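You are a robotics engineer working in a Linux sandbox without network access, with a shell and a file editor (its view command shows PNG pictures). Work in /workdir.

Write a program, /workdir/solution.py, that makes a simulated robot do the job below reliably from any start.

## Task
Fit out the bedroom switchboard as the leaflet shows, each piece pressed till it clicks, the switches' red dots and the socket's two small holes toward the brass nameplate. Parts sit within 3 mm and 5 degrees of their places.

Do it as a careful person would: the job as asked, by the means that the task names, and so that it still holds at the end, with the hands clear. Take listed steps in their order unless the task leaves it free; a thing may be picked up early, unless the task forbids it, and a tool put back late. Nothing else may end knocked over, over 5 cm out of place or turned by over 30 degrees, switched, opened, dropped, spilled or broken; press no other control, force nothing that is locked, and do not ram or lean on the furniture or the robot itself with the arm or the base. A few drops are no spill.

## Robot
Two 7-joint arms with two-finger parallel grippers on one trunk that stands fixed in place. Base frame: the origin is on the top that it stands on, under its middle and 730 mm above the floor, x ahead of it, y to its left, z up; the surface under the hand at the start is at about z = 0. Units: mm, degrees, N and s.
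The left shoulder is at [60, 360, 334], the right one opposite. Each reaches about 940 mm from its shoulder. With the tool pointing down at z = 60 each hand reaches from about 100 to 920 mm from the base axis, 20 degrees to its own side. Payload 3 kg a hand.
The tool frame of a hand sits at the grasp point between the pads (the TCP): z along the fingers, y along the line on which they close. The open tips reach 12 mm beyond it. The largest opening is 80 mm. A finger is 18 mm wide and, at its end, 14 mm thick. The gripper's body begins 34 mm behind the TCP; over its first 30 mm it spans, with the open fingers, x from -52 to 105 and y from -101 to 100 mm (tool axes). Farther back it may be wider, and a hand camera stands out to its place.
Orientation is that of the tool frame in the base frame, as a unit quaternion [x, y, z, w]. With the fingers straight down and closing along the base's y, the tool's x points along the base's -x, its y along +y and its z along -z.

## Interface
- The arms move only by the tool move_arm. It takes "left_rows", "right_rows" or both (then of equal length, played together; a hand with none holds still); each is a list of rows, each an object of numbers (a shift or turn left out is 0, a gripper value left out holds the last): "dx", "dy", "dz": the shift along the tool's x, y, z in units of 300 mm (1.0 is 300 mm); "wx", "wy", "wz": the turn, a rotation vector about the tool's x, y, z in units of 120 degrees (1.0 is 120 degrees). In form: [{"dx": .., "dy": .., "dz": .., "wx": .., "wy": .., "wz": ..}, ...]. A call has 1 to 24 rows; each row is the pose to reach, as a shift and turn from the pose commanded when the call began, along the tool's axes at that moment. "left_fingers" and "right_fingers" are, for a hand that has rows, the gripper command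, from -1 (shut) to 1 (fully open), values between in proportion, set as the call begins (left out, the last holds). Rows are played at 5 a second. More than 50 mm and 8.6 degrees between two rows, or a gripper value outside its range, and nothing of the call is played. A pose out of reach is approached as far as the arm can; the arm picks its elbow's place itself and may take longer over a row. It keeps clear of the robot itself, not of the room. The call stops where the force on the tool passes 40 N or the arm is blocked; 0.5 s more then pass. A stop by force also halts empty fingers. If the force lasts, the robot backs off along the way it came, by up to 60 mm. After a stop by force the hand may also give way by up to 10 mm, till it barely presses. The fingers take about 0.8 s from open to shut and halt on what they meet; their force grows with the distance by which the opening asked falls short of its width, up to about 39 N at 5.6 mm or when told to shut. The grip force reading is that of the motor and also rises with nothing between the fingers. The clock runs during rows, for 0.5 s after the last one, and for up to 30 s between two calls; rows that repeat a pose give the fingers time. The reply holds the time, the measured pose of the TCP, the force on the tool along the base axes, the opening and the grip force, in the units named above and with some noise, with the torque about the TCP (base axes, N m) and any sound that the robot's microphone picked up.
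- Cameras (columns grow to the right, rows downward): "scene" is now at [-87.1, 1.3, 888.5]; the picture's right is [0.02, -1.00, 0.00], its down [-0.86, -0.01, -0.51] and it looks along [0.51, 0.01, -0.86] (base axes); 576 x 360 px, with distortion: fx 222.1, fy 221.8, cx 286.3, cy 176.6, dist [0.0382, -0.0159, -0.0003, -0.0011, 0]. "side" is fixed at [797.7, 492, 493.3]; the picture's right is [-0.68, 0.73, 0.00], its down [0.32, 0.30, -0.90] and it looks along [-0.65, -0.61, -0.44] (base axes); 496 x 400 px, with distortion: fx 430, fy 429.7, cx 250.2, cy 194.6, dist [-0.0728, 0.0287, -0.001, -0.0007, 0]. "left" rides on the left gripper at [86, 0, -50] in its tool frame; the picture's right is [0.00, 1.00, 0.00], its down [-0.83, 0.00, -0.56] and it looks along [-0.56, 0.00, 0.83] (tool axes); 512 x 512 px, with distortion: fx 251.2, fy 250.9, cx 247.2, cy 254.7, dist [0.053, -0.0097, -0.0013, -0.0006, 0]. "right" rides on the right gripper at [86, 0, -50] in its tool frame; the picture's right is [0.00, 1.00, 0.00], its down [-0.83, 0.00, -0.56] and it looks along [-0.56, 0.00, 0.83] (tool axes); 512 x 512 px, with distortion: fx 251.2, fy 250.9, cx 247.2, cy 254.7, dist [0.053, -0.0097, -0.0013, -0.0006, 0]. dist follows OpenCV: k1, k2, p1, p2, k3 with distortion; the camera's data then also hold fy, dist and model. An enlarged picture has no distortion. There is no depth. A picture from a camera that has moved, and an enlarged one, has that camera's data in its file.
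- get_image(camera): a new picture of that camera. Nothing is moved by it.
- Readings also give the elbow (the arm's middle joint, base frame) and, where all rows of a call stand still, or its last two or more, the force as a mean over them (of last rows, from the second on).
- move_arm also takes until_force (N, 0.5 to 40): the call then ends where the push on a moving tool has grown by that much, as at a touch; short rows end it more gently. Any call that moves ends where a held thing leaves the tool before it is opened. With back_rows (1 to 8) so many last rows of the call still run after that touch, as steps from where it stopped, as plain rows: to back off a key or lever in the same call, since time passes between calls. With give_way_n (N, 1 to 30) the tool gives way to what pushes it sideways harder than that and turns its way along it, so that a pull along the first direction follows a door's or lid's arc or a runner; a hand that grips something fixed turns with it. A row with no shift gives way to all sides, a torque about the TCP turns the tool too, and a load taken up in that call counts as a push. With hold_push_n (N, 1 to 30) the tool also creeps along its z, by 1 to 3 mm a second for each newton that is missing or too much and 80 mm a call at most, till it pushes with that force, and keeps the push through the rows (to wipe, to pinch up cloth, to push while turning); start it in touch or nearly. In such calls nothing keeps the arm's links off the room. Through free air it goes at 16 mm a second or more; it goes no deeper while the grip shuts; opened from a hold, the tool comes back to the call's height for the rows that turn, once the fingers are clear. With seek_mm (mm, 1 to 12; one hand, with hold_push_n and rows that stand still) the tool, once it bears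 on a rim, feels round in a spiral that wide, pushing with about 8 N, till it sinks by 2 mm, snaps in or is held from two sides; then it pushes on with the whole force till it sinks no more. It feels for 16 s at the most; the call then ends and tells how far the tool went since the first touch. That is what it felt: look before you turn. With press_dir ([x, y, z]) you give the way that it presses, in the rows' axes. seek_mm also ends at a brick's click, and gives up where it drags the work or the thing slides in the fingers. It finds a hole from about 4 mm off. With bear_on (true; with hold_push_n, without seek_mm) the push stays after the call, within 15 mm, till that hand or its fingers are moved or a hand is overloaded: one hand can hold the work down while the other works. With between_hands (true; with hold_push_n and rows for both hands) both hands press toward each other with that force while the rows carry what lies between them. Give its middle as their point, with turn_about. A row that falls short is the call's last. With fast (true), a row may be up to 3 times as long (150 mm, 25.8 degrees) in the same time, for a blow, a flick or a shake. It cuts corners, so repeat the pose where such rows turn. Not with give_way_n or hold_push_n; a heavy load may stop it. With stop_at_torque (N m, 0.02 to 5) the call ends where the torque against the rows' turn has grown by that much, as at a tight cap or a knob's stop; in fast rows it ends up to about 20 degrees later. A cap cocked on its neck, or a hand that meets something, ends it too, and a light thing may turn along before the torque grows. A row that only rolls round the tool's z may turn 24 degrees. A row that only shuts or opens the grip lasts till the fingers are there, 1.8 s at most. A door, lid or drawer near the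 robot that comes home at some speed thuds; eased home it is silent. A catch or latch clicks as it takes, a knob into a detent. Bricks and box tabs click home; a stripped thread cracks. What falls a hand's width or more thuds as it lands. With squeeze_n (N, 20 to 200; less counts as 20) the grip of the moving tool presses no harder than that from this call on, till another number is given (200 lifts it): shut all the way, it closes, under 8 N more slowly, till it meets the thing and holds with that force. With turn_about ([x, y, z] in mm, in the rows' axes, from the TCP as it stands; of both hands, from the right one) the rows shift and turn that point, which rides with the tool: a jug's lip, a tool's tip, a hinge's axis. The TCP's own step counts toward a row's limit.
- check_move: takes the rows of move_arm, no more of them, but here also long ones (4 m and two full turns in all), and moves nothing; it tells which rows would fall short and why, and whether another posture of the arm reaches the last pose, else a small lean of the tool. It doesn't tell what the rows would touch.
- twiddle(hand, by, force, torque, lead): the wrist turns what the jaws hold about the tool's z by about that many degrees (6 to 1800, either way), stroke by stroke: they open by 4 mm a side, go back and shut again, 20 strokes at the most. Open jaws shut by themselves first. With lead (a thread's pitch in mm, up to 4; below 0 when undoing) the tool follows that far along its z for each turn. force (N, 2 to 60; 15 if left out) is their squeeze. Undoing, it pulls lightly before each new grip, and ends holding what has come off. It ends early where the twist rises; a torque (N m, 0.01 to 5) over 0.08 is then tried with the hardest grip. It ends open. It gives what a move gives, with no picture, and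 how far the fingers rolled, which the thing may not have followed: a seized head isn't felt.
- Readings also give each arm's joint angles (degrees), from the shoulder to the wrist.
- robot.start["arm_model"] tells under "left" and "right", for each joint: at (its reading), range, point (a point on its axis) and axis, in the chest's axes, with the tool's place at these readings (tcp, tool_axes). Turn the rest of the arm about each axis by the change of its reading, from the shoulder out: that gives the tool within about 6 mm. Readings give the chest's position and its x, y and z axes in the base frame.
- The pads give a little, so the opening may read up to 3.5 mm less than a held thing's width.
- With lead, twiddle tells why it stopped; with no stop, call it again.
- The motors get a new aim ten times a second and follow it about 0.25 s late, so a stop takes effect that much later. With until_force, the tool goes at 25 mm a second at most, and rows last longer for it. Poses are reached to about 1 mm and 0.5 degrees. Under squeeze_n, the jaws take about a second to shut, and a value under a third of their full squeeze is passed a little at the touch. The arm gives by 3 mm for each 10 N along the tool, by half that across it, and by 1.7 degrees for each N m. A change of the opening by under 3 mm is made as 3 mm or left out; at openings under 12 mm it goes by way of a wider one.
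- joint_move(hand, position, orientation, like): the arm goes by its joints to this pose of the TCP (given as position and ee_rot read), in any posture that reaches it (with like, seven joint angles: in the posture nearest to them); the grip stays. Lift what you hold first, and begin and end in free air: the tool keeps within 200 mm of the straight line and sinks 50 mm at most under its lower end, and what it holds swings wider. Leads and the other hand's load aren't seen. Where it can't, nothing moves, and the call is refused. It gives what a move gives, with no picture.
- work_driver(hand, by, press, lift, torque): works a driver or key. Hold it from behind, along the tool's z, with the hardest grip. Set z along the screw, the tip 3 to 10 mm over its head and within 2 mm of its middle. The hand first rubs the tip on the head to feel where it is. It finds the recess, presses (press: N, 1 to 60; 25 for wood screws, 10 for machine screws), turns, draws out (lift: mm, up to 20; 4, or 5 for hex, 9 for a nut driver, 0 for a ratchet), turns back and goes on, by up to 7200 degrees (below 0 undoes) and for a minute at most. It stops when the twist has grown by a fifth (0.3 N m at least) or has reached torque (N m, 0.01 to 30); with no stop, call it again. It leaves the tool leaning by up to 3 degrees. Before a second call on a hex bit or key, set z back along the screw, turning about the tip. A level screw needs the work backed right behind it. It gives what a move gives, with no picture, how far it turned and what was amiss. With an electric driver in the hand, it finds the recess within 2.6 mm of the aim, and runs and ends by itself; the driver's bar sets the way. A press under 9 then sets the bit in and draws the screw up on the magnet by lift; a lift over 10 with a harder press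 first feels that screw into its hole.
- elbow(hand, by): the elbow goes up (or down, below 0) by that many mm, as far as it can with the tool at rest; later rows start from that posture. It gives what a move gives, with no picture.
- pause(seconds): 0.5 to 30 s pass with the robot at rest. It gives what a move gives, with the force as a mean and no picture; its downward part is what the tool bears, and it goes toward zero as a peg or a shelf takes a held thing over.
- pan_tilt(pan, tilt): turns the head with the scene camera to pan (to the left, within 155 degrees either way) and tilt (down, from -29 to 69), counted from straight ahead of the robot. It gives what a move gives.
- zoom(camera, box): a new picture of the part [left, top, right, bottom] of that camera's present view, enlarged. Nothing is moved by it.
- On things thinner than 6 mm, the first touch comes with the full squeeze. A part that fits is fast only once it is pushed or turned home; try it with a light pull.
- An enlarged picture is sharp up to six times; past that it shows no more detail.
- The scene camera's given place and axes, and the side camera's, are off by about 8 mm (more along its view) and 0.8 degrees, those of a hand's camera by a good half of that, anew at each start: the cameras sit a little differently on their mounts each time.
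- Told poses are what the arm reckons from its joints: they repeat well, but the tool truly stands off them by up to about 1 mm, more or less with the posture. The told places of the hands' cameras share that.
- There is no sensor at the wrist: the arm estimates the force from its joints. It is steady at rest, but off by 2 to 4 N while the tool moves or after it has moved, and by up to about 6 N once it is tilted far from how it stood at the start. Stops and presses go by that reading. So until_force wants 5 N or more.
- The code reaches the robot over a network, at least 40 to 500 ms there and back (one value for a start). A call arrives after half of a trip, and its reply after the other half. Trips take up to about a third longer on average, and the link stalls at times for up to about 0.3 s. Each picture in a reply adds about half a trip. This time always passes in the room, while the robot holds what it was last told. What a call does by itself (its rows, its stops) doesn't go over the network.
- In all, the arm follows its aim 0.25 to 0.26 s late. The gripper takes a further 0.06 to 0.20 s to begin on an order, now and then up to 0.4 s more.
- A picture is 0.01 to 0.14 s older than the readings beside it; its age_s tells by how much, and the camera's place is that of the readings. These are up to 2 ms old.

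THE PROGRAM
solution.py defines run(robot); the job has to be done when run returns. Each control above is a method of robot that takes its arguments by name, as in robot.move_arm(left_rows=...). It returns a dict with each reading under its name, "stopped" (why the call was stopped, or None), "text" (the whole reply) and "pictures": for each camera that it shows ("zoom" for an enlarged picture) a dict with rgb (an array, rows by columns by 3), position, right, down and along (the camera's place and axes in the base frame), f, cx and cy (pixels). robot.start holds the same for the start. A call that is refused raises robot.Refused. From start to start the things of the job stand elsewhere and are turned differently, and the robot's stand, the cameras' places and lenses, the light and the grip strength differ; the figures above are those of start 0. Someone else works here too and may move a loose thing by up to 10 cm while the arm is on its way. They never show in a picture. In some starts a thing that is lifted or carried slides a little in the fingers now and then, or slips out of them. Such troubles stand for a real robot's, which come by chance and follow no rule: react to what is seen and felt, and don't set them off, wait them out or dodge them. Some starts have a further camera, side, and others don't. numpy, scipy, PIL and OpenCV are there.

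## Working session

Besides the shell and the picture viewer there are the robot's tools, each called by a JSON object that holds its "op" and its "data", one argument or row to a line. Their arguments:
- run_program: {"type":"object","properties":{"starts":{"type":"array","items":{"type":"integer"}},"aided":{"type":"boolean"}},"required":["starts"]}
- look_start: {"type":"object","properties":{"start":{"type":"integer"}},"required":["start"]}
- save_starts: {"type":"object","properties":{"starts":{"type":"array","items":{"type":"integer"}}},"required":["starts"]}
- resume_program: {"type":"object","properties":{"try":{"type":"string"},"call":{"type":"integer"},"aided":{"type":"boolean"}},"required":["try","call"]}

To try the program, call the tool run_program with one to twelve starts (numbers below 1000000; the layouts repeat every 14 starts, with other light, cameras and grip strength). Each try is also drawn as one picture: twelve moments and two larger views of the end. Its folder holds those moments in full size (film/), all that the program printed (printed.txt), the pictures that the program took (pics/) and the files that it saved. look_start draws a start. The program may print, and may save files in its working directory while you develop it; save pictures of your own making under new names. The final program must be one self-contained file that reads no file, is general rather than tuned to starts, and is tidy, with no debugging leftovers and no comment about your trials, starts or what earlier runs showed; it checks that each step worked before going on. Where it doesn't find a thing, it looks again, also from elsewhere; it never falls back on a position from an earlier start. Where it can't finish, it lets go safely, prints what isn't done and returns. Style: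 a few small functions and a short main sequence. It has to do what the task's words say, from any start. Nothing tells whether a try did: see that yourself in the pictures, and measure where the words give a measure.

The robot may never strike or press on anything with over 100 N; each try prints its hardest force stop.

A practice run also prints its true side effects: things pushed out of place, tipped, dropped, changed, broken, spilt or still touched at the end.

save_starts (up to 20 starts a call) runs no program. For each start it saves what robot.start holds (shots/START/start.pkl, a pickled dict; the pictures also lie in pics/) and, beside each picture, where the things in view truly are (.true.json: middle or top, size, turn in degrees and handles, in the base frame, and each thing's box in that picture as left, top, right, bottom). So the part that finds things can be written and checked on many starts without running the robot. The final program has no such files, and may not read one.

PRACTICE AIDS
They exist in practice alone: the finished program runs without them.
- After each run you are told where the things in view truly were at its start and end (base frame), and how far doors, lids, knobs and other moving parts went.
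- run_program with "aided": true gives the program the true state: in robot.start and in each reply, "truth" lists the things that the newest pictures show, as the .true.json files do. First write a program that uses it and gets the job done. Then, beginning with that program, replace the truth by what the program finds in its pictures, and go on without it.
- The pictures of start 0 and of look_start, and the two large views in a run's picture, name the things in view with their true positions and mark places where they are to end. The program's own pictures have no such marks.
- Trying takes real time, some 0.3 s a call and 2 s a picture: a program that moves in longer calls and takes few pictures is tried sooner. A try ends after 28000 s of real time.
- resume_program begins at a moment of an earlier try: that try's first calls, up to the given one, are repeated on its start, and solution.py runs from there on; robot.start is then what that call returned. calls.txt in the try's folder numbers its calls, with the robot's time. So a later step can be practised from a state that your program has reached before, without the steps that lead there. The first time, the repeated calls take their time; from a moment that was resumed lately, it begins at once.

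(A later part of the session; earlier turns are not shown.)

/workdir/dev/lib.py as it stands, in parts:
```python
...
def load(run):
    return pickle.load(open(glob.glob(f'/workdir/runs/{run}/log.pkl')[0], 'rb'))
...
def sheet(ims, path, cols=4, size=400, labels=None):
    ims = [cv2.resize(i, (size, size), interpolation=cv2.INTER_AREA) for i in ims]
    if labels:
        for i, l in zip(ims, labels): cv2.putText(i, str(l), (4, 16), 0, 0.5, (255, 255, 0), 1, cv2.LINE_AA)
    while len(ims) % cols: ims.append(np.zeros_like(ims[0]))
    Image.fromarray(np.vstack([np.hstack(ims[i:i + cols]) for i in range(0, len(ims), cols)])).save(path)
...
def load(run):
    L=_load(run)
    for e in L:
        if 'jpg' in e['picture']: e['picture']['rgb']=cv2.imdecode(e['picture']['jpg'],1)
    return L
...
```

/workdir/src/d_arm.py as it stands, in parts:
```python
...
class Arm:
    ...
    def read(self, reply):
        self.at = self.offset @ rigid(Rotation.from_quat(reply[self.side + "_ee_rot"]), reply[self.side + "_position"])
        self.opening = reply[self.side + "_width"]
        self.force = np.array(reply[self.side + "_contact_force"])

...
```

```bash
cd /workdir && cat src/e_plan.py src/f_job.py
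```

```text
# ---------------------------------------------------------------- planning

CELL = 2            # the table is mapped in square cells, rows along y and columns along x
PLAN = np.dstack(np.meshgrid(np.arange(-100, 800, CELL), np.arange(-800, 800, CELL)))


def cells(points):
    return np.int32(np.round((points[:, :2] - PLAN[0, 0]) / CELL)).clip(0, np.array(PLAN.shape[1::-1]) - 1)


def under(heights, points):
    return heights[tuple(cells(points).T[::-1])]


def ground_seen(view):
    """Heights of the trays (green, 8 mm thick) and of the leaflet (white, leaning back) in a view."""
    pixels = view.pixels(np.dstack([PLAN, np.full(PLAN.shape[:2], 4)]))
    red, green, blue = (view.sample(pixels) * view.inside(pixels)[..., None]).transpose(2, 0, 1)
    heights = np.zeros(PLAN.shape[:2], np.float32)
    for blob in blobs(green > 1.12 * red, 5):
        cv2.fillConvexPoly(heights, cv2.convexHull(blob), 8)
    for blob in blobs((blue > 0.86 * red) & (green < 1.05 * red) & (PLAN[..., 0] > 420) & (heights == 0), 21):
        x, y, width, length = cv2.boundingRect(blob)
        if length * CELL > 150:
            heights[y:y + length, x:] = 1.5 * CELL * np.arange(len(heights.T) - x) + 15
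    return heights


def blobs(mask, thinnest):
    mask = cv2.morphologyEx(np.uint8(mask), cv2.MORPH_CLOSE, np.ones((3, 3)))
    mask = cv2.morphologyEx(mask, cv2.MORPH_OPEN, np.ones((thinnest, thinnest)))
    outlines = cv2.findContours(mask, cv2.RETR_EXTERNAL, cv2.CHAIN_APPROX_SIMPLE)[0]
    return [blob for blob in outlines if cv2.contourArea(blob) * CELL ** 2 > 3000]


def relief(heights, shapes):
    """The map of heights with these shapes on it."""
    for shape in shapes:
        patch = np.zeros_like(heights)
        cv2.fillConvexPoly(patch, cv2.convexHull(cells(shape.points)), shape.points[:, 2].max())
        heights = np.maximum(heights, patch)
    return cv2.dilate(heights, np.ones((3, 3)))


def lattice(*spans, pitch=5):
    return np.array(list(product(*(np.linspace(a, b, int((b - a) / pitch) + 2) for a, b in spans))))


FINGER = np.vstack([lattice((-9, 9), (0, 14), (-11, 12)), lattice((-11, 11), (4, 26), (-34, -11))])
BODY = np.vstack([lattice((-32, 32), (-101, 101), (-34, -34)), lattice((-32, 32), (-101, 101), (-100, -40), pitch=12),
                  lattice((-52, 105), (-22, 22), (-34, -34)), lattice((-52, 105), (-22, 22), (-75, -40), pitch=12),
                  lattice((-55, 55), (-55, 55), (-260, -110), pitch=25)])

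# How a piece is held: its grip's middle, how low the finger tips may be at the seat, the width for each heading.
WIDE, NARROW = {0: 45, 90: 45, 180: 45, 270: 45}, {0: 45, 90: 22.3, 180: 45, 270: 22.3}
HANDLES = {"socket": (26, 22, WIDE), "regulator": (26, 22, WIDE), "indicator": (26, 22, NARROW),
           "bell": (26, 22, NARROW), "switch": (26, 22, NARROW), "frame": (4.5, 1.8, {0: 60, 180: 60}),
           "knob": (8, 2.5, dict.fromkeys(range(0, 360, 30), 29.7)),
           "light": (26, 24, {0: 24.2, 90: 36.2, 180: 24.2, 270: 36.2})}
# The cost of holding a piece off its middle, toward the camera: that is how an end of the frame comes into view.
SHIFTS = {"frame": {28: 0, 50: 2, 0: 4}, "socket": {0: 0, 12: 3, -12: 3}, "regulator": {0: 0, 12: 3, -12: 3}}
SPARE = 14          # how much wider than a piece the fingers open


@dataclass(eq=False)
class Grip:
    arm: Arm
    tool: np.ndarray        # the tool's pose in the piece's frame
    width: float
    cost: float
    seating: float          # the further cost of seating the piece with it; None where that can't be


@dataclass(eq=False)
class Place:
    pose: np.ndarray
    cost: float = 0
    is_seat: bool = False


def grips(kind, arms):
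    (height, floor, widths), shifts = HANDLES[kind], SHIFTS.get(kind, {0: 0})
    found = []
    for arm, yaw, lean, shift in product(arms, widths, np.arange(-180, 180, 7.5), shifts):
        frame = pose(yaw=yaw) @ hand_pose(-shift, 0, height, 0, lean)
        cost = shifts[shift] + (widths[yaw] < 25) * (9 if kind == "light" else 1)
        for back in (4, 9, 14) if abs(lean) > 30 else (4,):
            found.append(Grip(arm, frame @ pose(z=-back), widths[yaw], cost + 0.2 * (back - 4), None))
        if abs(lean) < 56:
            back = 12 + (floor - height + 9 * abs(np.sin(np.radians(lean)))) / np.cos(np.radians(lean))
            seating = None if kind == "switch" and abs(lean) > 15 else (lean / 15) ** 2
            found.append(Grip(arm, frame @ pose(z=-back), widths[yaw], cost + 0.3, seating))
    return found


def workable(grip, place, shapes, heights, arms):
    """Can the hand hold the piece at that place and open there, touching nothing else?"""
    tool = place.pose @ grip.tool
    if not grip.arm.reaches(tool):
        return False
    finger = FINGER + (0, (grip.width + SPARE) / 2, 0)
    fingers, body = apply(tool, np.vstack([finger, finger * (1, -1, 1)])), apply(tool, BODY)
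    if (fingers[:, 2] < under(heights, fingers) + 1).any() or (body[:, 2] < under(heights, body) + 5).any():
        return False
    for arm in arms:
        if norm(body[:, :2] - arm.shoulder[:2], axis=1).min() < (92 if arm is grip.arm else 125):
            return False
    own = apply(inv(place.pose), body)
    return not any((own @ s.planes[:, :3].T + s.planes[:, 3] < 2).all(1).any() for s in shapes if s.planes is not None)


def route(start, goals, stopovers, choices, shapes, heights, arms):
    """The cheapest chain of place, grip, place, ... from the start to a goal, and its cost."""
    order, reached = count(), set()
    queue = [(0, next(order), [Place(start)])]
    while queue:
        cost, _, chain = heappop(queue)
        last = chain[-1]
        pair = chain[-2:] if isinstance(last, Place) else chain[:-3:-1]
        if last in reached or len(chain) > 1 and not workable(*pair, shapes, heights, arms):
            continue
        reached.add(last)
        if last in goals:
            return cost, chain
        for step in choices if isinstance(last, Place) else goals + stopovers:
            grip, place = (step, last) if isinstance(last, Place) else (last, step)
            steep = -place.pose[2, :3] @ grip.tool[:3, 2]
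            level = abs(place.pose[2, :3] @ grip.tool[:3, 1]) < (0.2 if len(chain) > 1 else 0.4)
            if step not in reached and level and steep > 0.53 and not (place.is_seat and grip.seating is None):
                extra = step.cost + 10 * (1 - steep) + (grip.seating if place.is_seat else 0)
                heappush(queue, (cost + extra, next(order), chain + [step]))
    return np.inf, None


# ---------------------------------------------------------------- the job

# From where the table is looked over: the two trays first.
LOOKOUTS = ((370, 290), (380, -360), (370, -30), (300, 120), (300, -180), (420, 480), (420, -520))


@dataclass(eq=False)
class Piece:
    kind: str
    pose: np.ndarray

    def distance(self, other):
        return norm(apply(self.pose, middle(self.kind)) - apply(other.pose, middle(other.kind)))


@dataclass
class Load:
    """What a hand holds."""
    kind: str
    grip: Grip
    pose: np.ndarray        # the piece in the tool's frame
    origin: np.ndarray      # where it was taken from

    def tool_for(self, T):
        return T @ inv(self.pose)

    def where(self):
        return self.grip.arm.at @ self.pose


class Job:
    def __init__(self, robot):
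        self.arms = [Arm(robot, "left"), Arm(robot, "right")]
        self.grips = {kind: grips(kind, self.arms) for kind in SHAPES}
        self.ground = np.zeros(PLAN.shape[:2], np.float32)
        self.board = None       # the switchboard's pose
        self.loose = []         # the pieces that have been found and not yet fitted
        self.done = 0           # how many of STEPS are done
        self.load = None        # what a hand holds
        self.surveys = 0        # how often the table has been looked over
        self.sure = False       # whether things lie as they were last seen

    def use(self, arm):
        for other in self.arms:
            if other is not arm:
                other.park()
        return arm

    def scene(self, without=None):
        """The shapes of the board and of the loose pieces, in the base frame."""
        things = [(SHAPES[piece.kind], piece.pose) for piece in self.loose if piece is not without]
        return [shape.moved(T) for shapes, T in things + [(board_shapes(self.done), self.board)] for shape in shapes]

    # ------------------------------------------------------------ finding things

    def lookout(self, x, y):
        """A wide view from above, each survey from a little elsewhere."""
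        arm, aside = self.use(self.arms[int(y < -100)]), (-1, 0, 1)[self.surveys % 3]
        arm.travel(hand_pose(x, y + 45 * aside, 250, 15 * aside, 20), 80)
        return arm, arm.look()

    def look(self, arm, points, margin, without=None):
        """A close view, in which the things already found hide what lies behind them."""
        view = arm.look(points, margin)
        view.blockers += self.scene(without)
        return view

    def find_board(self):
        shapes = board_shapes(self.done)
        for x, y in ((370, -30), (340, 110), (340, -170), (430, -30)):
            arm, view = self.lookout(x, y)
            slack, sure = (6, 6, 4, 1, 1, 2), 0
            if self.board is not None:
                T, sure = fit(view, shapes, self.board, slack)
            if sure < 0.85:
                guesses = [T for _, T in sightings(view, shapes, pose(), WOOD, 3, 360)]
                T, sure = best_fit(view, shapes, guesses, turns(0, 180), slack)
                T, sure = best_fit(arm.look(cloud(shapes, T)), shapes, [T], turns(0, 180), slack)
            if sure > 0.7:
                self.board = pose(*T[:2, 3], 0, heading(T))
                return view
        raise Setback("the switchboard was not found")

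    def calibrate(self, arm):
        """Work out how the hand's camera sits from views of the board with the hand turned."""
        shapes, seen = board_shapes(self.done), []

        def misfit(x):
            T = pose(x[6], x[7], 0, x[8])
            gaps = [m.weight * m.gaps(view, T, view.told @ twist(x[:6])) for view, m in seen]
            return np.concatenate(gaps + [0.1 * x[:3], 0.5 * x[3:6]])

        x = np.r_[np.zeros(6), self.board[:2, 3], heading(self.board)]
        self.use(arm)
        for ahead, z, yaw, lean in ((130, 200, 0, 20), (70, 160, 55, 0), (50, 150, 115, 0), (50, 150, 180, 0)):
            arm.travel(hand_pose(self.board[0, 3] + ahead, self.board[1, 3], z, -arm.sign * yaw, lean), 80)
            view = arm.look(cloud(shapes, self.board), 15)
            T, sure = fit(view, shapes, self.board, (15, 15, 4, 1, 1, 2))
            if sure > 0.8:
                seen.append((view, match(view, shapes, T, 1)))
                x = least_squares(misfit, x, loss="soft_l1", f_scale=0.3).x
                arm.mount, self.board = twist(x[:6]), pose(x[6], x[7], 0, x[8])
        if len(seen) < 3 or np.median(abs(misfit(x))) > 0.25:
            arm.mount = np.eye(4)
            raise Setback(f"the {arm.side} camera could not be calibrated")
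        arm.calibrated = True

    def missing(self, kind):
        return sum(k == kind for k, _ in STEPS[self.done:]) - sum(piece.kind == kind for piece in self.loose)

    def is_new(self, piece):
        known = self.loose + [Piece(kind, self.board @ seat) for kind, seat in STEPS[:self.done]]
        return all(piece.distance(other) > 14 for other in known if (other.kind == "frame") == (piece.kind == "frame"))

    def confirm(self, arm, view, kind, guesses, sway):
        """Look closely at the guesses that the view bears out best, and note the pieces that are there."""
        shapes, slack = SHAPES[kind], (3, 3, 3, sway, sway, 6)
        slides = sorted(range(-36, 37, 6), key=abs) if kind == "frame" else [0]
        fits = [best_fit(view, shapes, [T @ pose(x) for x in slides], ALIKE[kind], slack)
                for T in guesses if self.is_new(Piece(kind, T))]
        found = []
        for T, sure in sorted(fits, key=lambda option: -option[1])[:self.missing(kind) + 3]:
            if sure > 0.45 and sum(surety > 0.85 for _, surety in found) < self.missing(kind):
                found.append(best_fit(self.look(arm, cloud(shapes, T), 12), shapes, [T], ALIKE[kind], slack))
        for T, sure in sorted(found, key=lambda option: -option[1]):
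            if sure > 0.68 and self.missing(kind) and self.is_new(Piece(kind, T)):
                self.loose.append(Piece(kind, T))

    def search_trays(self, arm, view, kind):
        """Look for pieces as they are laid out."""
        seen = sightings(view, SHAPES[kind], pose(z=8 + STAND.get(kind, 0)), MAT, self.missing(kind) + 3, 180)
        self.confirm(arm, view, kind, [T for score, T in seen if score > 0.35], 1)

    def search_anywhere(self, arm, view, kind):
        """Look for pieces that lie any way up on a tray, the table or the board."""
        heights, seen = relief(self.ground, [s.moved(self.board) for s in board_shapes(self.done)]), []
        for rest, (level, ground) in product(rests(kind), ((8, MAT), (0, WOOD), (58, CREAM))):
            for score, T in sightings(view, SHAPES[kind], raised(rest, level), ground, 5, 360):
                if (abs(under(heights, cloud(SHAPES[kind], T)) - level) < 8).any() and self.is_new(Piece(kind, T)):
                    seen.append((score, T))
        seen.sort(key=lambda option: -option[0])
        self.confirm(arm, view, kind, [T for score, T in seen[:12] if score > 0.3], 4)

    def survey(self):
        """Find the board and the pieces that are still to be fitted, the next of them in its seat too."""
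        self.surveys += 1
        self.let_go()
        for arm in self.arms[::-1]:
            if not arm.calibrated:
                self.find_board()
                self.calibrate(arm)
        self.loose, view = [], self.find_board()
        self.ground = ground_seen(view)
        kind, seat = STEPS[self.done]
        if self.surveys > 1:
            seats = [raised(self.board @ seat, dz) for dz in range(0, ENTRY.get(kind, 20) + 1, 5)]
            self.confirm(self.arms[0], view, kind, seats, 2)
        for search, lookouts in ((self.search_trays, LOOKOUTS[:2]), (self.search_anywhere, LOOKOUTS)):
            for x, y in lookouts:
                if search == self.search_trays or any(map(self.missing, SHAPES)):
                    arm, view = self.lookout(x, y)
                    view.blockers += self.scene()
                    self.ground = np.maximum(self.ground, ground_seen(view))
                    for kind in filter(self.missing, SHAPES):
                        search(arm, view, kind)
        self.sure = True

    # ------------------------------------------------------------ choosing a move

    def spots(self, kind, lie, heights, cost):
        """Free, flat places in front of the board where a piece that lies so may be set down."""
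        found, points = [], cloud(SHAPES[kind], lie)
        footprint = lattice(*zip(points.min(0)[:2] - 12, points.max(0)[:2] + 12), (0, 0))
        for x, y, turn in product((310, 345, 380), range(-240, 300, 60), (0, 90, 180, 270)):
            T = pose(x, y, 0, heading(self.board) + turn)
            below = under(heights, apply(T, footprint))
            if np.ptp(below) == 0 and below[0] <= 8:
                found.append(Place(raised(T, below[0]) @ lie, cost + abs(x - 345) / 70 + abs(y - self.board[1, 3]) / 200))
        return found

    def plan(self, piece, seats=None):
        """The cost and first move of bringing a piece to a seat, else more nearly upright; without seats, away."""
        kind, heights = piece.kind, relief(self.ground, self.scene(piece))
        lies = [rest @ turn for rest in rests(kind) for turn in turns(0, 180)]
        lie = max(lies, key=lambda T: T[2, :3] @ piece.pose[2, :3])
        spots = [] if kind == "light" and tilt(lie) == 0 else self.spots(kind, lie, heights, 7)

        def way_to(goals):
            return route(piece.pose, goals, spots, self.grips[kind], SHAPES[kind], heights, self.arms)

        cost, chain = way_to(seats or [spot for spot in spots if piece.distance(Piece(kind, spot.pose)) > 150])
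        if seats and not chain:
            lies = [grounded(kind, Rotation.from_euler(axis, sign * angle, degrees=True))
                    for angle, axis, sign in product(np.arange(0, tilt(lie) - 50, 7.5), "xy", (1, -1))]
            cost, chain = way_to([spot for T in lies for spot in self.spots(kind, T, heights, 20 + tilt(T) / 2)])
        return cost, chain and (piece, chain[1], chain[2])

    def next_move(self):
        """The piece to take, the grip, and the place to bring it to."""
        kind, seat = STEPS[self.done]
        seats = [Place(self.board @ seat @ turn, 0, True) for turn in SAME[kind]]
        wanted = [piece for piece in self.loose if piece.kind == kind]
        wanted = [piece for piece in wanted if apply(piece.pose, middle(kind))[2] > 47] or wanted   # on the board
        if not wanted:
            raise Setback(f"no {kind} was found")
        _, move = min((self.plan(piece, seats) for piece in wanted), key=lambda option: option[0])
        gaps = {other: min(other.distance(piece) for piece in wanted) for other in self.loose}
        for neighbour in sorted(gaps, key=gaps.get):
            if move is None and 0 < gaps[neighbour] < 110:
                _, move = self.plan(neighbour)
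        if move is None:
            raise Setback(f"no hand can get at the {kind}")
        return move

    def advance(self):
        """Make one move; a grip that fails is less likely to be chosen again."""
        piece, grip, place = self.next_move()
        try:
            if self.pick(piece, grip):
                (self.insert if place.is_seat else self.set_down)(place.pose)
        except Setback:
            for other in self.grips[piece.kind]:
                other.cost += 1.5 * (other.arm is grip.arm and near(other.tool, grip.tool, 10, 20))
            raise

    # ------------------------------------------------------------ handling

    def pick(self, piece, grip):
        """Take the piece up; False if it lies so differently that the move has to be planned anew."""
        arm, shapes, planned = self.use(grip.arm), SHAPES[piece.kind], piece.pose
        arm.clicked, sway = False, 0.5 if tilt(planned) < 3 else 3
        arm.travel(raised(piece.pose @ grip.tool, 65), grip.width + SPARE)
        for height, slack in ((65, (6, 6, 4, sway, sway, 4)), (7, (2, 2, 3, sway, sway, 2))):
            if height < 65 and not arm.feel(raised(piece.pose @ grip.tool, height)):
                raise Setback(f"the hand met something on its way down to the {piece.kind}")
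            view = self.look(arm, cloud(shapes, piece.pose), 12, piece)
            piece.pose, sure = best_fit(view, shapes, [piece.pose], ALIKE[piece.kind], slack)
            if sure < 0.6:
                raise Setback(f"the {piece.kind} is not where it was")
            if not near(piece.pose, planned, 15, 15):
                return False
        if not arm.feel(piece.pose @ grip.tool):
            raise Setback(f"the hand met something beside the {piece.kind}")
        if not near(arm.at, piece.pose @ grip.tool, 1.2, 1):
            arm.settle(piece.pose @ grip.tool)
        held = inv(arm.at) @ piece.pose
        self.load = Load(piece.kind, grip, pose(y=-(held @ grip.tool)[1, 3]) @ held, piece.pose)
        self.loose.remove(piece)
        arm.grip(0)
        self.check_load(self.look(arm, cloud(shapes, piece.pose), 10), (1, 1, 1, 1, 0.5, 2))
        return True

    def check_load(self, view, slack=(1, 0.3, 1, 0.3, 1, 0.3)):
        """See how the piece sits in the fingers now."""
        load, arm = self.load, self.load.grip.arm
        if abs(arm.opening + 1 - load.grip.width) > 4:
            raise Setback(f"the {load.kind} is not between the fingers")
        T, sure = fit(view, SHAPES[load.kind], load.where(), slack, arm.at)
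        if sure < 0.8:
            slid, surer = fit(view, SHAPES[load.kind], load.where(), (10, 0.5, 10, 0.5, 10, 0.5), arm.at)
            if surer > sure + 0.1 and near(slid, load.where(), 18, 18):
                T, sure = slid, surer
        if sure < 0.5:
            raise Setback(f"the {load.kind} does not sit in the fingers as it should")
        load.pose = inv(arm.at) @ T

    def check_board(self, view, seat, shapes, slack):
        """See where the switchboard is now, past these shapes; gives the seat's pose."""
        view = copy(view)
        view.blockers = view.hand + shapes
        T, sure = fit(view, board_shapes(self.done), self.board, slack, self.board @ seat)
        if sure < 0.6:
            raise Setback("the switchboard is not where it was")
        self.board = T
        return T @ seat

    def release(self):
        arm = self.load.grip.arm
        arm.grip(min(max(arm.opening, self.load.grip.width) + SPARE, 80))
        self.load = None
        arm.glide(arm.path(arm.aim, raised(arm.aim, 45), 12))

    def set_down(self, T):
        load, arm = self.load, self.load.grip.arm
        arm.travel(load.tool_for(raised(T, 20)))
        load.origin = T
        self.check_load(arm.look(cloud(SHAPES[load.kind], load.where()), 10))
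        if arm.feel(load.tool_for(raised(T, 4))):
            arm.feel(load.tool_for(raised(T, -4)), 6, 1.5)
        self.loose.append(Piece(load.kind, T))
        self.release()
        self.sure = any(abs(tilt(T) - tilt(rest)) < 1 for rest in rests(load.kind))     # else it settles by itself

    def line_up(self, seat, slack):
        """One picture of the held piece and the board below it; gives the seat's pose."""
        load, held = self.load, SHAPES[self.load.kind]
        view = self.look(load.grip.arm, np.vstack([cloud(held, load.where()), cloud(held, self.board @ seat)]), 22)
        self.check_load(view)
        return self.check_board(view, seat, [shape.moved(load.where()) for shape in held], slack)

    def insert(self, T):
        load, arm = self.load, self.load.grip.arm
        seat, entry = inv(self.board) @ T, ENTRY.get(load.kind, 20)
        if near(load.where(), T, entry - 3, 4):
            return self.press(seat)
        arm.travel(load.tool_for(raised(T, 90 - T[2, 3])))
        T = self.line_up(seat, (5, 5, 2, 0.3, 0.3, 1.5))
        for _ in range(4):
            arm.glide(arm.path(arm.aim, load.tool_for(raised(T, max(entry + 5, load.where()[2, 3] - T[2, 3]))), 5))
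            arm.feel(load.tool_for(raised(T, entry + 4)))
            T = self.line_up(seat, (2, 2, 1, 0.3, 0.3, 1))
            arm.settle(load.tool_for(raised(T, entry + 2)))
            print('   entry', untwist(inv(T) @ load.where()))
            arm.feel(raised(arm.aim, -entry + 0.5), 10, 2)
            print('   in', untwist(inv(T) @ load.where()))
            if not arm.clicked and load.where()[2, 3] - T[2, 3] > entry - 3:
                arm.seek()
                print('   sought', untwist(inv(T) @ load.where()), arm.force)
            if arm.clicked or load.where()[2, 3] - T[2, 3] < entry - 3:
                return self.press(seat)
        raise Setback(f"the {load.kind} would not go in")

    def press(self, seat):
        """Push till the piece clicks, let go, and see that it sits."""
        load, arm, shapes = self.load, self.load.grip.arm, SHAPES[self.load.kind]
        T, free = self.board @ seat, True
        while free and not arm.clicked and (arm.aim @ load.pose)[2, 3] > T[2, 3] - 18:
            free = arm.play([raised(arm.aim, -dz) for dz in (1, 2, 2)])
            print('   press', round(load.where()[2, 3] - T[2, 3], 1), arm.force, arm.clicked)
        if free and not arm.clicked and arm.force[2] < 10:
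            raise Setback(f"the {load.kind} met no seat")
        arm.play([raised(arm.aim, max(0, (arm.at - arm.aim)[2, 3]))])
        load.origin = load.where()
        self.board = pose(*(load.origin - T)[:2, 3]) @ self.board        # it goes along with the piece
        self.release()
        T = self.board @ seat
        view = self.look(arm, cloud(shapes, T), 25)
        T = self.check_board(view, seat, [shape.moved(T) for shape in shapes], (3, 3, 1, 0.3, 0.3, 2))
        seen, sure = fit(view, shapes, T, (1, 1, 3, 1, 1, 1))
        print('   seated', untwist(inv(T) @ seen), sure)
        if not (sure > 0.6 and near(seen, T, 4, 4) and (arm.clicked or not free and (seen - T)[2, 3] < 0.8)):
            raise Setback(f"the {load.kind} did not click home")
        self.done += 1

    def let_go(self):
        """Put back whatever a hand still holds, or else down where it is, and take both hands aside."""
        load = self.load
        if load is not None:
            arm = load.grip.arm
            if arm.opening > 5 and not near(load.where(), load.origin, 5, 5):
                with suppress(Setback):
                    arm.travel(load.tool_for(raised(load.origin, 25)))
                arm.feel(raised(arm.aim, 10 - arm.aim[2, 3]), 6, 2)
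            self.release()
        for arm in self.arms:
            arm.park()


def run(robot):
    job, failed = Job(robot), []
    for arm in job.arms:
        arm.play(arm.path(arm.aim, raised(arm.aim, 50)))
    for _ in range(80):
        if job.done == len(STEPS) or failed.count(job.done) == 7:
            break
        try:
            if not job.sure:
                job.survey()
            job.advance()
        except (Setback, robot.Refused) as setback:
            print(f"Setback: {setback}.")
            failed.append(job.done)
            job.sure = False
    with suppress(Setback, robot.Refused):
        job.let_go()
    left = [kind for kind, _ in STEPS[job.done:]]
    print(f"Not fitted: {', '.join(left)}." if left else "The switchboard is fitted out.")
```

```bash
cd /workdir && for f in dev/rec.py dev/drop.py dev/lib.py dev/show.py dev/sub.py dev/tr.sh dev/build.sh dev/mkresume.py dev/tumble_test.py dev/plan_test.py dev/err.py dev/off.py; do echo "=== $f"; cat $f; done; ls runs; ls runs/018_32 | head; du -sh runs; df -h /workdir
```

```text
=== dev/rec.py


# ---- recorder (development only)
import pickle as _pk, traceback as _tb, time as _time
np.set_printoptions(precision=1, suppress=True, linewidth=200)
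LOG, TRUTH, NOW, TRACE = [], [None], [0, 0], []
def note(*a): TRACE.append(f'[{NOW[0]} t{NOW[1]:.0f}] ' + ' '.join(str(x) for x in a))
_print = print
def print(*a):
    note(*a)
    if not str(a[0]).startswith(('   ', 'DROP', 'drops at')) and 'on purpose' not in str(a[0]): _print(f'[{NOW[0]}]', *a)
_view_init, _look, _fit = View.__init__, Arm.look, fit
def _init(self, picture, mount, blockers):
    _view_init(self, picture, mount, blockers); self.picture = picture
View.__init__ = _init
def _rec_look(self, *a, **k):
    v = _look(self, *a, **k); v.n = len(LOG)
    pic = dict(v.picture); pic['jpg'] = cv2.imencode('.jpg', pic.pop('rgb'), [1, 97])[1]
    LOG.append(dict(picture=pic, mount=self.mount, at=self.at, opening=self.opening, side=self.side, fits=[], truth=TRUTH[0], call=NOW[0],
                    why='/'.join(f.name for f in _tb.extract_stack()[-3:-1])))
    return v
Arm.look = _rec_look
def _name(shapes): return next((k for k, s in SHAPES.items() if s is shapes), f'board{JOB[0].done}')
def fit(view, shapes, guess, slack, axes=None):
    T, sure = _fit(view, shapes, guess, slack, axes)
    e = LOG[view.n]
    e['fits'].append(dict(name=_name(shapes), guess=guess, T=T, sure=sure, slack=slack, axes=axes, blockers=[s.points for s in view.blockers[5:] if s.planes is not None] if len(e['fits']) < 6 else None))
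    if 'confirm' not in e['why'] and 'lookout' not in e['why']:
        A = pose(*guess[:3, 3]) if axes is None else axes
        note(f"  v{view.n} {e['why']} {_name(shapes)} sure {sure:.2f} moved", untwist(inv(A) @ T @ inv(guess) @ A), 'at', T[:3, 3], f'{heading(T):.1f}')
    return T, sure
JOB = [None]
_job_init, _next = Job.__init__, Job.next_move
def _ji(self, robot): JOB[0] = self; _job_init(self, robot)
Job.__init__ = _ji
def _nm(self):
    SNAPS.append(dict(call=NOW[0], done=self.done, board=self.board, loose=[(p.kind, p.pose) for p in self.loose], ground=np.float16(self.ground),
                      arms=[{k: v for k, v in a.__dict__.items() if k != 'robot'} for a in self.arms]))
    piece, grip, place = out = _next(self); W = piece.pose @ grip.tool
    note('MOVE', piece.kind, piece.pose[:3, 3], grip.arm.side, f'w{grip.width} yaw {heading(W):.0f} lean {np.degrees(np.arcsin(W[2, 0])):.0f} ->',
         'seat' if place.is_seat else place.pose[:3, 3], f'{heading(place.pose @ grip.tool):.0f} lean {np.degrees(np.arcsin((place.pose @ grip.tool)[2, 0])):.0f} tilt {tilt(piece.pose):.0f}>{tilt(place.pose):.0f}')
    return out
Job.next_move = _nm
_survey = Job.survey
def _sv(self):
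    _survey(self); note('SURVEY', [(p.kind, apply(p.pose, middle(p.kind)).round().tolist(), round(tilt(p.pose))) for p in self.loose if tilt(p.pose) > 3 or p.kind == STEPS[self.done][0]], 'missing', list(filter(self.missing, SHAPES)))
Job.survey = _sv
ERR, SNAPS = [], []
_play = Arm.play
def _rec_play(self, poses, opening=None, **o):
    before = self.aim; ok = _play(self, poses, opening, **o)
    ERR.append(dict(call=NOW[0], side=self.side, before=before, aim=self.aim, at=self.at, ok=ok, n=len(poses), force=self.force, options=o, why='/'.join(f.name for f in _tb.extract_stack()[-3:-1])))
    return ok
Arm.play = _rec_play
class Spy:
    def __init__(s, r): s.r, s.start, s.Refused = r, r.start, r.Refused
    def __getattr__(s, name):
        def call(**k):
            out = getattr(s.r, name)(**k); NOW[0] += 1; NOW[1] = out.get('time', NOW[1])
            if 'truth' in out: TRUTH[0] = out['truth']
            if out.get('stopped') or 'heard' in out:
                side = 'left' if 'left_rows' in k else 'right'
                note('    stopped:', (out.get('stopped') or '').replace('the force on the tool changed by as much as was asked', 'TOUCH').split('; the commanded')[0][11:150], '| heard:', out.get('heard'), out[side + '_position'], out[side + '_contact_force'], out[side + '_width'])
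            if 'seek_mm' in k or name == 'joint_move' or 'out of reach' in out['text']: note('    TEXT', [l for l in out['text'].split('\n') if not l.startswith(('left_', 'right_', 'chest', 'time'))], out.get('left_joint angles'), out.get('right_joint angles'))
            return out
        return call
_run = run
def run(robot):
    t0 = _time.time()
    try: _run(Spy(robot))
    except Exception: print(_tb.format_exc()[-700:])
    finally:
        print(f'views {len(LOG)} sim {NOW[1]:.0f}s real {_time.time() - t0:.0f}s cpu {_time.process_time():.0f}s')
        _pk.dump(LOG, open('log.pkl', 'wb')); _pk.dump((ERR, SNAPS), open('state.pkl', 'wb')); open('trace.txt', 'w').write('\n'.join(TRACE) + '\n')
=== dev/drop.py

# ---- forced drops (development only)
DROPS = {}
_pick0 = Job.pick
def _pick(self, piece, grip):
    if 'rng' not in DROPS:
        DROPS['rng'] = rng = np.random.default_rng(int(abs(self.board[0, 3] * 1000 + self.board[1, 3] * 77)))
        DROPS['steps'] = set(rng.choice(7, 2, replace=False).tolist()) | {int(rng.choice([7, 8, 9]))}
        print('drops at', DROPS['steps'])
    rng, origin = DROPS['rng'], piece.pose
    if not _pick0(self, piece, grip): return False
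    if self.done in DROPS['steps']:
        DROPS['steps'].remove(self.done); arm = grip.arm
        A = raised(arm.aim, TRAVEL - arm.aim[2, 3]); goal = (self.board @ STEPS[self.done][1])[:3, 3] - origin[:3, 3]; goal[2] = 0
        u = rng.uniform(0, 0.95) ** 1.5; sway = 4 if piece.kind == 'frame' else 20
        B = pose(*u * goal) @ A @ twist(np.r_[0, 0, 0, rng.uniform(-sway, sway, 2), 0])
        arm.play(arm.path(arm.aim, A) + arm.path(A, B) + [B])
        print('DROP', piece.kind, B[:3, 3], f'u {u:.2f}')
        arm.play([B] * 5, grip.width + 14); arm.play([B] * 6, 0)
        raise Setback('dropped on purpose')
    return True
Job.pick = _pick
=== dev/lib.py
import glob, pickle, sys, time
exec(''.join(open(f).read() for f in sorted(glob.glob('/workdir/src/[a-z]_*.py'))))
np.set_printoptions(precision=2, suppress=True, linewidth=200)
from PIL import Image
def load(run):
    return pickle.load(open(glob.glob(f'/workdir/runs/{run}/log.pkl')[0], 'rb'))
def view_of(e, mount=None):
    return View(e['picture'], e['mount'] if mount is None else mount, [s.moved(e['at']) for s in hand_shapes(e['opening'])])
def draw(e, v, items, size=None):
    im = np.ascontiguousarray(e['picture']['rgb']).copy()
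    k = 1 if size is None else size / im.shape[0]
    im = cv2.resize(im, None, fx=k, fy=k, interpolation=cv2.INTER_CUBIC)
    for shapes, T in items:
        p, n, o = outline(v, shapes, T)
        for q in v.pixels(apply(T, p)):
            cv2.circle(im, tuple(np.int32(((q + .5) * k - .5) * 8)), 8, (255, 0, 255), -1, cv2.LINE_AA, 3)
    return im
def sheet(ims, path, cols=4, size=400, labels=None):
    ims = [cv2.resize(i, (size, size), interpolation=cv2.INTER_AREA) for i in ims]
    if labels:
        for i, l in zip(ims, labels): cv2.putText(i, str(l), (4, 16), 0, 0.5, (255, 255, 0), 1, cv2.LINE_AA)
    while len(ims) % cols: ims.append(np.zeros_like(ims[0]))
    Image.fromarray(np.vstack([np.hstack(ims[i:i + cols]) for i in range(0, len(ims), cols)])).save(path)
NAMES={'empty switchboard':'board','indicator module':'indicator','bell module':'bell','socket module':'socket','regulator module':'regulator','switch module':'switch','cover frame':'frame','fan knob':'knob','night light':'light'}
_load=load
def load(run):
    L=_load(run)
    for e in L:
        if 'jpg' in e['picture']: e['picture']['rgb']=cv2.imdecode(e['picture']['jpg'],1)
    return L
def shapes_of(name): return board_shapes(int(name[5:])) if name.startswith('board') else SHAPES[name]
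=== dev/show.py
exec(open('/workdir/dev/lib.py').read())
L=load(sys.argv[1]); idx=eval(sys.argv[2]); cols=int(sys.argv[3]) if len(sys.argv)>3 else 4; size=int(sys.argv[4]) if len(sys.argv)>4 else 400
ims=[];lab=[]
for i in idx:
    e=L[i]; best={}
    for f in e['fits']:
        if f['sure']>=best.get(f['name'],{'sure':-1})['sure']: best[f['name']]=f
    im=e['picture']['rgb']
    for f in best.values():
        v=view_of(e); v.blockers+=[Shape(p,BLACK) for p in f['blockers'] or e['fits'][0]['blockers']]
        im=draw(dict(picture=dict(rgb=im)),v,[(shapes_of(f['name']),f['T'])])
    ims.append(im); lab.append(f"{i} {e['why'].split('/')[-1]} "+' '.join(f"{k[:6]} {f['sure']:.2f}" for k,f in best.items()))
sheet(ims,'/workdir/pics/a.png',cols,size,lab)
=== dev/sub.py
def sub(path, old, new, n=1):
    s=open('/workdir/'+path).read(); assert s.count(old)>=1, (path, old); open('/workdir/'+path,'w').write(s.replace(old,new,n))
G,B,V,A,P,J=['src/'+n+'.py' for n in 'a_geometry b_models c_vision d_arm e_plan f_job'.split()]
=== dev/tr.sh
#!/bin/sh
grep -E "MOVE|DROP|SURVEY|Setback|TEXT|limit|seated" /workdir/runs/$1/trace.txt | sed -e 's/"[a-z]* joints allow[^"]*"//' -e 's/approached as far as the arm can: //' | cut -c1-${2:-260}
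=== dev/build.sh
#!/bin/sh
cd /workdir
if [ "$1" = final ]; then cat src/[a-z]_*.py > solution.py; else cat src/[a-z]_*.py $1 dev/rec.py > solution.py; fi
python3 -c "import ast;ast.parse(open('solution.py').read())" && wc -l solution.py
=== dev/mkresume.py
"""python3 dev/mkresume.py RUN CALL : writes dev/resume.py, which restores the job's state at that next_move."""
import pickle, sys, base64, zlib, numpy as np
ERR, SN = pickle.load(open(f'/workdir/runs/{sys.argv[1]}/state.pkl', 'rb'))
print([(s['call'], s['done']) for s in SN])
s = dict(next(s for s in SN if s['call'] == int(sys.argv[2])))
for a in s['arms']: a['lens'] = dict(a['lens'], rgb=np.zeros_like(a['lens']['rgb']))
blob = base64.b64encode(zlib.compress(pickle.dumps(s))).decode()
open('/workdir/dev/resume.py', 'w').write(f'''
import pickle, base64, zlib
_S = pickle.loads(zlib.decompress(base64.b64decode("{blob}")))
_a, _j, _s, _l = Arm.__init__, Job.__init__, Job.survey, Job.let_go
_first = [False, False]
def _ai(self, robot, side):
    if robot.start.get('time') == 0: return _a(self, robot, side)
    self.__dict__.update(dict(fingers=0.5, calibrated=True)); self.__dict__.update(_S['arms'][side == 'right']); self.robot = robot
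    if 'offset' not in self.__dict__: self.offset = np.eye(4); self.eye[:3, 3] = CAMERA
def _jj(self, robot):
    _j(self, robot)
    if robot.start.get('time') != 0:
        self.done, self.board, self.ground = _S['done'], _S['board'], np.float32(_S['ground'])
        self.loose = [Piece(k, T) for k, T in _S['loose']]
        _first[:] = [{sys.argv[3] if len(sys.argv) > 3 else True}] * 2
def _ss(self):
    if _first[0]: _first[0] = False
    else: _s(self)
def _ll(self):
    if _first[1]: _first[1] = False
    else: _l(self)
Arm.__init__, Job.__init__, Job.survey, Job.let_go = _ai, _jj, _ss, _ll
''')
=== dev/tumble_test.py
exec(open('/workdir/dev/lib.py').read())
import json
class R: pass
def setup(s):
    r=R(); r.start=pickle.load(open(f'/workdir/shots/{s}/start.pkl','rb')); job=Job(r)
    things={}
    for f in glob.glob(f'/workdir/shots/{s}/pics/*.true.json'):
        d=json.load(open(f)); d=d if isinstance(d,list) else d.get('things',d)
        for t in d: things[t['name'],tuple(t['centre'])]=t
    for t in things.values():
        T=pose(*t['centre'][:2],t['foot_top_z'][0],t['yaw']); k=NAMES.get(t['name'])
        if k=='board': job.board=T
        elif k: job.loose.append(Piece(k,T))
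        elif t['name'] in('module board','cover board'): job.ground=relief(job.ground,[Shape(block(*t['size'][:2],0,8),MAT).moved(T)])
    x=PLAN[...,0]; job.ground=np.where((x>470)&(abs(PLAN[...,1]+20)<220),15+1.5*(x-470),job.ground).astype(np.float32)
    return job
def settle(kind,T,heights):
    p=cloud(SHAPES[kind])-middle(kind); d=-T[2,:3]; H=ConvexHull(p); P=p[H.vertices]
    for _ in range(3000):
        q=P[np.argmax(P@d)]; g=q-(q@d)*d; d=d-0.002*g/max(norm(g),1e-6); d/=norm(d)
    lies=[r@t for r in rests(kind) for t in turns(0,180)]
    lie=max(lies,key=lambda L:-L[2,:3]@d)
    Rr=Rotation.align_vectors([(0,0,1)],[T[:3,:3]@lie[2,:3]])[0]*Rotation.from_matrix(T[:3,:3])
    c=apply(T,middle(kind)); return pose(*c[:2],round(cloud(SHAPES[kind],T)[:,2].min()))@grounded(kind,Rr)
rng=np.random.default_rng(int(sys.argv[1]))
for n in range(int(sys.argv[2])):
    s=rng.integers(14); job=setup(s); job.done=int(rng.choice(eval(sys.argv[3]) if len(sys.argv)>3 else [0,1,2,3,4,5,6,8,9,9])); kind=STEPS[job.done][0]
    for k,_ in STEPS[:job.done]: job.loose.remove(next(p for p in job.loose if p.kind==k))
    piece=next(p for p in job.loose if p.kind==kind); job.loose=[p for p in job.loose if p is piece or p.kind!=kind]
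    rest=rests(kind)[rng.integers(1,len(rests(kind)))]; h=relief(job.ground,job.scene(piece)); src=piece.pose[:2,3].copy()
    while True:
        c=src+(job.board[:2,3]-src)*rng.uniform(0,.8)+rng.normal(0,35,2); T=pose(*c,0,rng.uniform(0,360))@rest
        b=under(h,cloud(SHAPES[kind],T))
        if np.ptp(b)==0 and b[0]<=8: piece.pose=raised(T,b[0]); break
    line=f'L{s} {kind} tilt {tilt(rest):.0f} at {c.round()} yaw {heading(T):.0f}:'; t0=time.time()
    for m in range(7):
        try: p,grip,place=job.next_move()
        except Setback as e: line+=f' FAIL({e})'; break
        W=p.pose@grip.tool; X=place.pose@grip.tool; le=lambda W:np.degrees(np.arcsin(W[2,0]))
        line+=f" {'' if p is piece else p.kind}[{grip.arm.side[0].upper()}{grip.width:.0f} {le(W):.0f}>{le(X):.0f} {'SEAT' if place.is_seat else f't{tilt(place.pose):.0f}'}]"
        if place.is_seat: break
        p.pose=settle(p.kind,place.pose,h)
    print(line,f'{time.time()-t0:.0f}s',flush=True)
=== dev/plan_test.py
exec(open('/workdir/dev/lib.py').read())
import json
class R: pass
for s in (eval(sys.argv[1]) if len(sys.argv)>1 else range(14)):
    r=R(); r.start=pickle.load(open(f'shots/{s}/start.pkl','rb')); job=Job(r)
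    things={}
    for f in glob.glob(f'shots/{s}/pics/*.true.json'):
        d=json.load(open(f)); d=d if isinstance(d,list) else d.get('things',d)
        for t in d: things[t['name'],tuple(t['centre'])]=t
    for t in things.values():
        T=pose(*t['centre'][:2],t['foot_top_z'][0],t['yaw']); k=NAMES.get(t['name'])
        if k=='board': job.board=T
        elif k: job.loose.append(Piece(k,T))
        elif t['name'] in('module board','cover board'): job.ground=relief(job.ground,[Shape(block(*t['size'][:2],0,8),MAT).moved(T)])
    line=f'{s} n={len(job.loose)}:'; t0=time.time()
    while job.done<10:
        try: piece,grip,place=job.next_move()
        except Setback as e:
            line+=f' FAIL({e})'; job.loose=[p for p in job.loose if p.kind!=STEPS[job.done][0]]; job.done+=1; continue
        W=piece.pose@grip.tool; lean=np.degrees(np.arcsin(W[2,0]))
        line+=f" {piece.kind[:3]}{'' if place.is_seat else '~'}:{grip.arm.side[0].upper()}{'n' if grip.width<25 else ''}{heading(W):.0f}/{lean:.0f}"+(f"x{grip.tool[0,3]:.0f}" if piece.kind=='frame' else '')+f">{heading(place.pose@grip.tool):.0f}"
        if place.is_seat: job.loose.remove(piece); job.done+=1
        else: piece.pose=place.pose
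    print(line,f'{time.time()-t0:.0f}s',flush=True)
=== dev/err.py
exec(open('/workdir/dev/lib.py').read())
ERR,SN=pickle.load(open(f'/workdir/runs/{sys.argv[1]}/state.pkl','rb'))
a,b=int(sys.argv[2]),int(sys.argv[3])
for e in ERR:
    if a<=e['call']<=b: print(e['call'],e['side'],e['why'],e['ok'],e['n'],'aim',e['aim'][:3,3],'at',e['at'][:3,3],'err',untwist(inv(e['aim'])@e['at']),'F',e['force'],e['options'])
=== dev/off.py
_lu = Job.line_up
_seen = set()
def _off(self, seat, slack):
    T = _lu(self, seat, slack)
    if slack[0] < 3 and self.done not in _seen:
        _seen.add(self.done); return T @ pose(1.6, -1.7)
    return T
Job.line_up = _off
002_start9
003_start0
004_start13
005_start0
006_start0
007_start0
008_start1
008_start11
008_start4
008_start6
009_start0
010_start0
010_start1
010_start10
010_start6
011_start1
012_start1
013_start0
014_start0
015_start0
016_start0
017_start15
017_start16
017_start17
017_start18
017_start19
017_start20
017_start21
017_start22
017_start23
017_start24
017_start25
017_start26
018_start28
018_start29
018_start30
018_start31
018_start32
018_start33
018_start34
018_start35
018_start36
018_start37
018_start38
018_start39
2.8G	runs
Filesystem      Size  Used Avail Use% Mounted on
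/dev/vda        252G  4.2G   77G   6% /ls: cannot access 'runs/018_32': No such file or directory
```

View /workdir/start0/pics/000_scene.png

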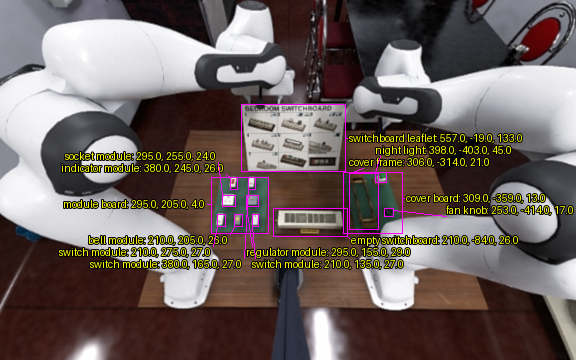

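```bash
cd /workdir && ls runs/018_start32 runs/018_start32/* | head -40; for r in runs/01[0-8]_*; do f=$r/trace.txt; [ -f $f ] && grep -B3 "left the tool\|held thing" $f | grep -v "^--" | cut -c1-220 | sed "s|^|$(basename $r) |" ; done | head -60
```

```text
runs/018_start32/calls.txt
runs/018_start32/film.png
runs/018_start32/log.pkl
runs/018_start32/printed.txt
runs/018_start32/solution.py
runs/018_start32/state.pkl
runs/018_start32/trace.txt

runs/018_start32:
calls.txt
film
film.png
log.pkl
pics
printed.txt
solution.py
state.pkl
trace.txt

runs/018_start32/film:
00_0s.png
01_37s.png
02_69s.png
03_91s.png
04_137s.png
05_252s.png
06_354s.png
07_474s.png
08_613s.png
09_766s.png
10_1018s.png
11_1286s.png

runs/018_start32/pics:
000_left.json
000_left.png
000_right.json
000_right.png
000_scene.json
000_scene.png
017_start17 [49 t144]   v25 pick/look socket sure 1.00 moved [ 0.5 -1.  -1.1 -0.  -0.   0.4] at [289.1 261.8   7.9] -88.5
017_start17 [51 t148]   v26 pick/look socket sure 1.00 moved [ 0.   0.2 -0.2 -0.  -0.   0. ] at [289.1 262.    7.7] -88.5
017_start17 [54 t151]   v27 pick/look socket sure 0.98 moved [-0.1  0.4 -1.4  0.  -0.   0. ] at [289.3 261.8   8.3] -88.5
017_start17 [55 t153]     stopped: row 5 (right hand): the held thing left the tool | heard: None [273.1, 209.6, 134.4] [2.6, 1.1, 0.4] 0.0
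018_start33 [80 t247]   v33 pick/look regulator sure 1.00 moved [ 0.7 -0.4 -0.2 -0.   0.2  0. ] at [287.6 156.4   7.9] 93.7
018_start33 [82 t251]   v34 pick/look regulator sure 0.99 moved [ 0.2 -0.1  0.4 -0.   0.2 -0. ] at [287.8 156.3   8.3] 93.7
018_start33 [85 t256]   v35 pick/look regulator sure 0.97 moved [ 0.  -0.2 -0.3 -0.  -0.1 -0. ] at [287.8 156.4   8.2] 93.7
018_start33 [86 t258]     stopped: row 4 (left hand): the held thing left the tool | heard: None [301.7, 157.1, 141.8] [-1.2, -0.6, 0.7] 9.4
018_start34 [336 t962]   v136 pick/look switch sure 1.00 moved [ 1.4 -1.3  0.6 -0.  -0.   0.1] at [192.7 243.2   8.5] -81.3
018_start34 [338 t966]   v137 pick/look switch sure 1.00 moved [-0.3  0.1 -0.  -0.  -0.   0. ] at [192.5 243.3   8.5] -81.3
018_start34 [341 t970]   v138 pick/look switch sure 0.95 moved [ 0.1 -0.1 -0.2 -0.1 -0.1  0.1] at [192.7 243.1   8.3] -81.4
018_start34 [342 t972]     stopped: row 5 (left hand): the held thing left the tool | heard: None [228.8, 247.9, 155.2] [-2.4, -0.8, -1.4] 0.0
018_start37 [187 t571]   v87 pick/look socket sure 0.20 moved [ 0.1 -0.1  0.  -0.1  0.2 -0. ] at [203.2 -41.3  32.4] -93.1
018_start37 [187 t571]   v87 pick/look socket sure 0.20 moved [-0.3 -0.1  0.2 -0.   0.2 -0.1] at [202.7 -41.3  32.5] -3.1
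018_start37 [190 t576]   v88 pick/look socket sure 0.90 moved [ 0.2  0.1  0.5  0.   0.1 -0.4] at [203.  -41.1  32.5] 87.0
018_start37 [191 t582]     stopped: row 23 (left hand): the held thing left the tool | heard: pop [214.7, -45.3, 139.6] [1.4, 0.4, 1.5] 0.0
```

```bash
cd /workdir && cat > dev/wide.py <<'E'
exec(open('/workdir/dev/lib.py').read())
ims=[];lab=[]
for r in sys.argv[1].split(','):
    L=load(r); idx=[i for i,e in enumerate(L) if 'lookout' in e['why']]
    for i in eval(sys.argv[2]):
        ims.append(L[idx[i]]['picture']['rgb']); lab.append(f'{r} {idx[i]}')
sheet(ims,'/workdir/pics/a.png',3,512,lab)
E
python3 dev/wide.py 018_start32,018_start35 "[5,6,7]"
```

```text
(no output)
```

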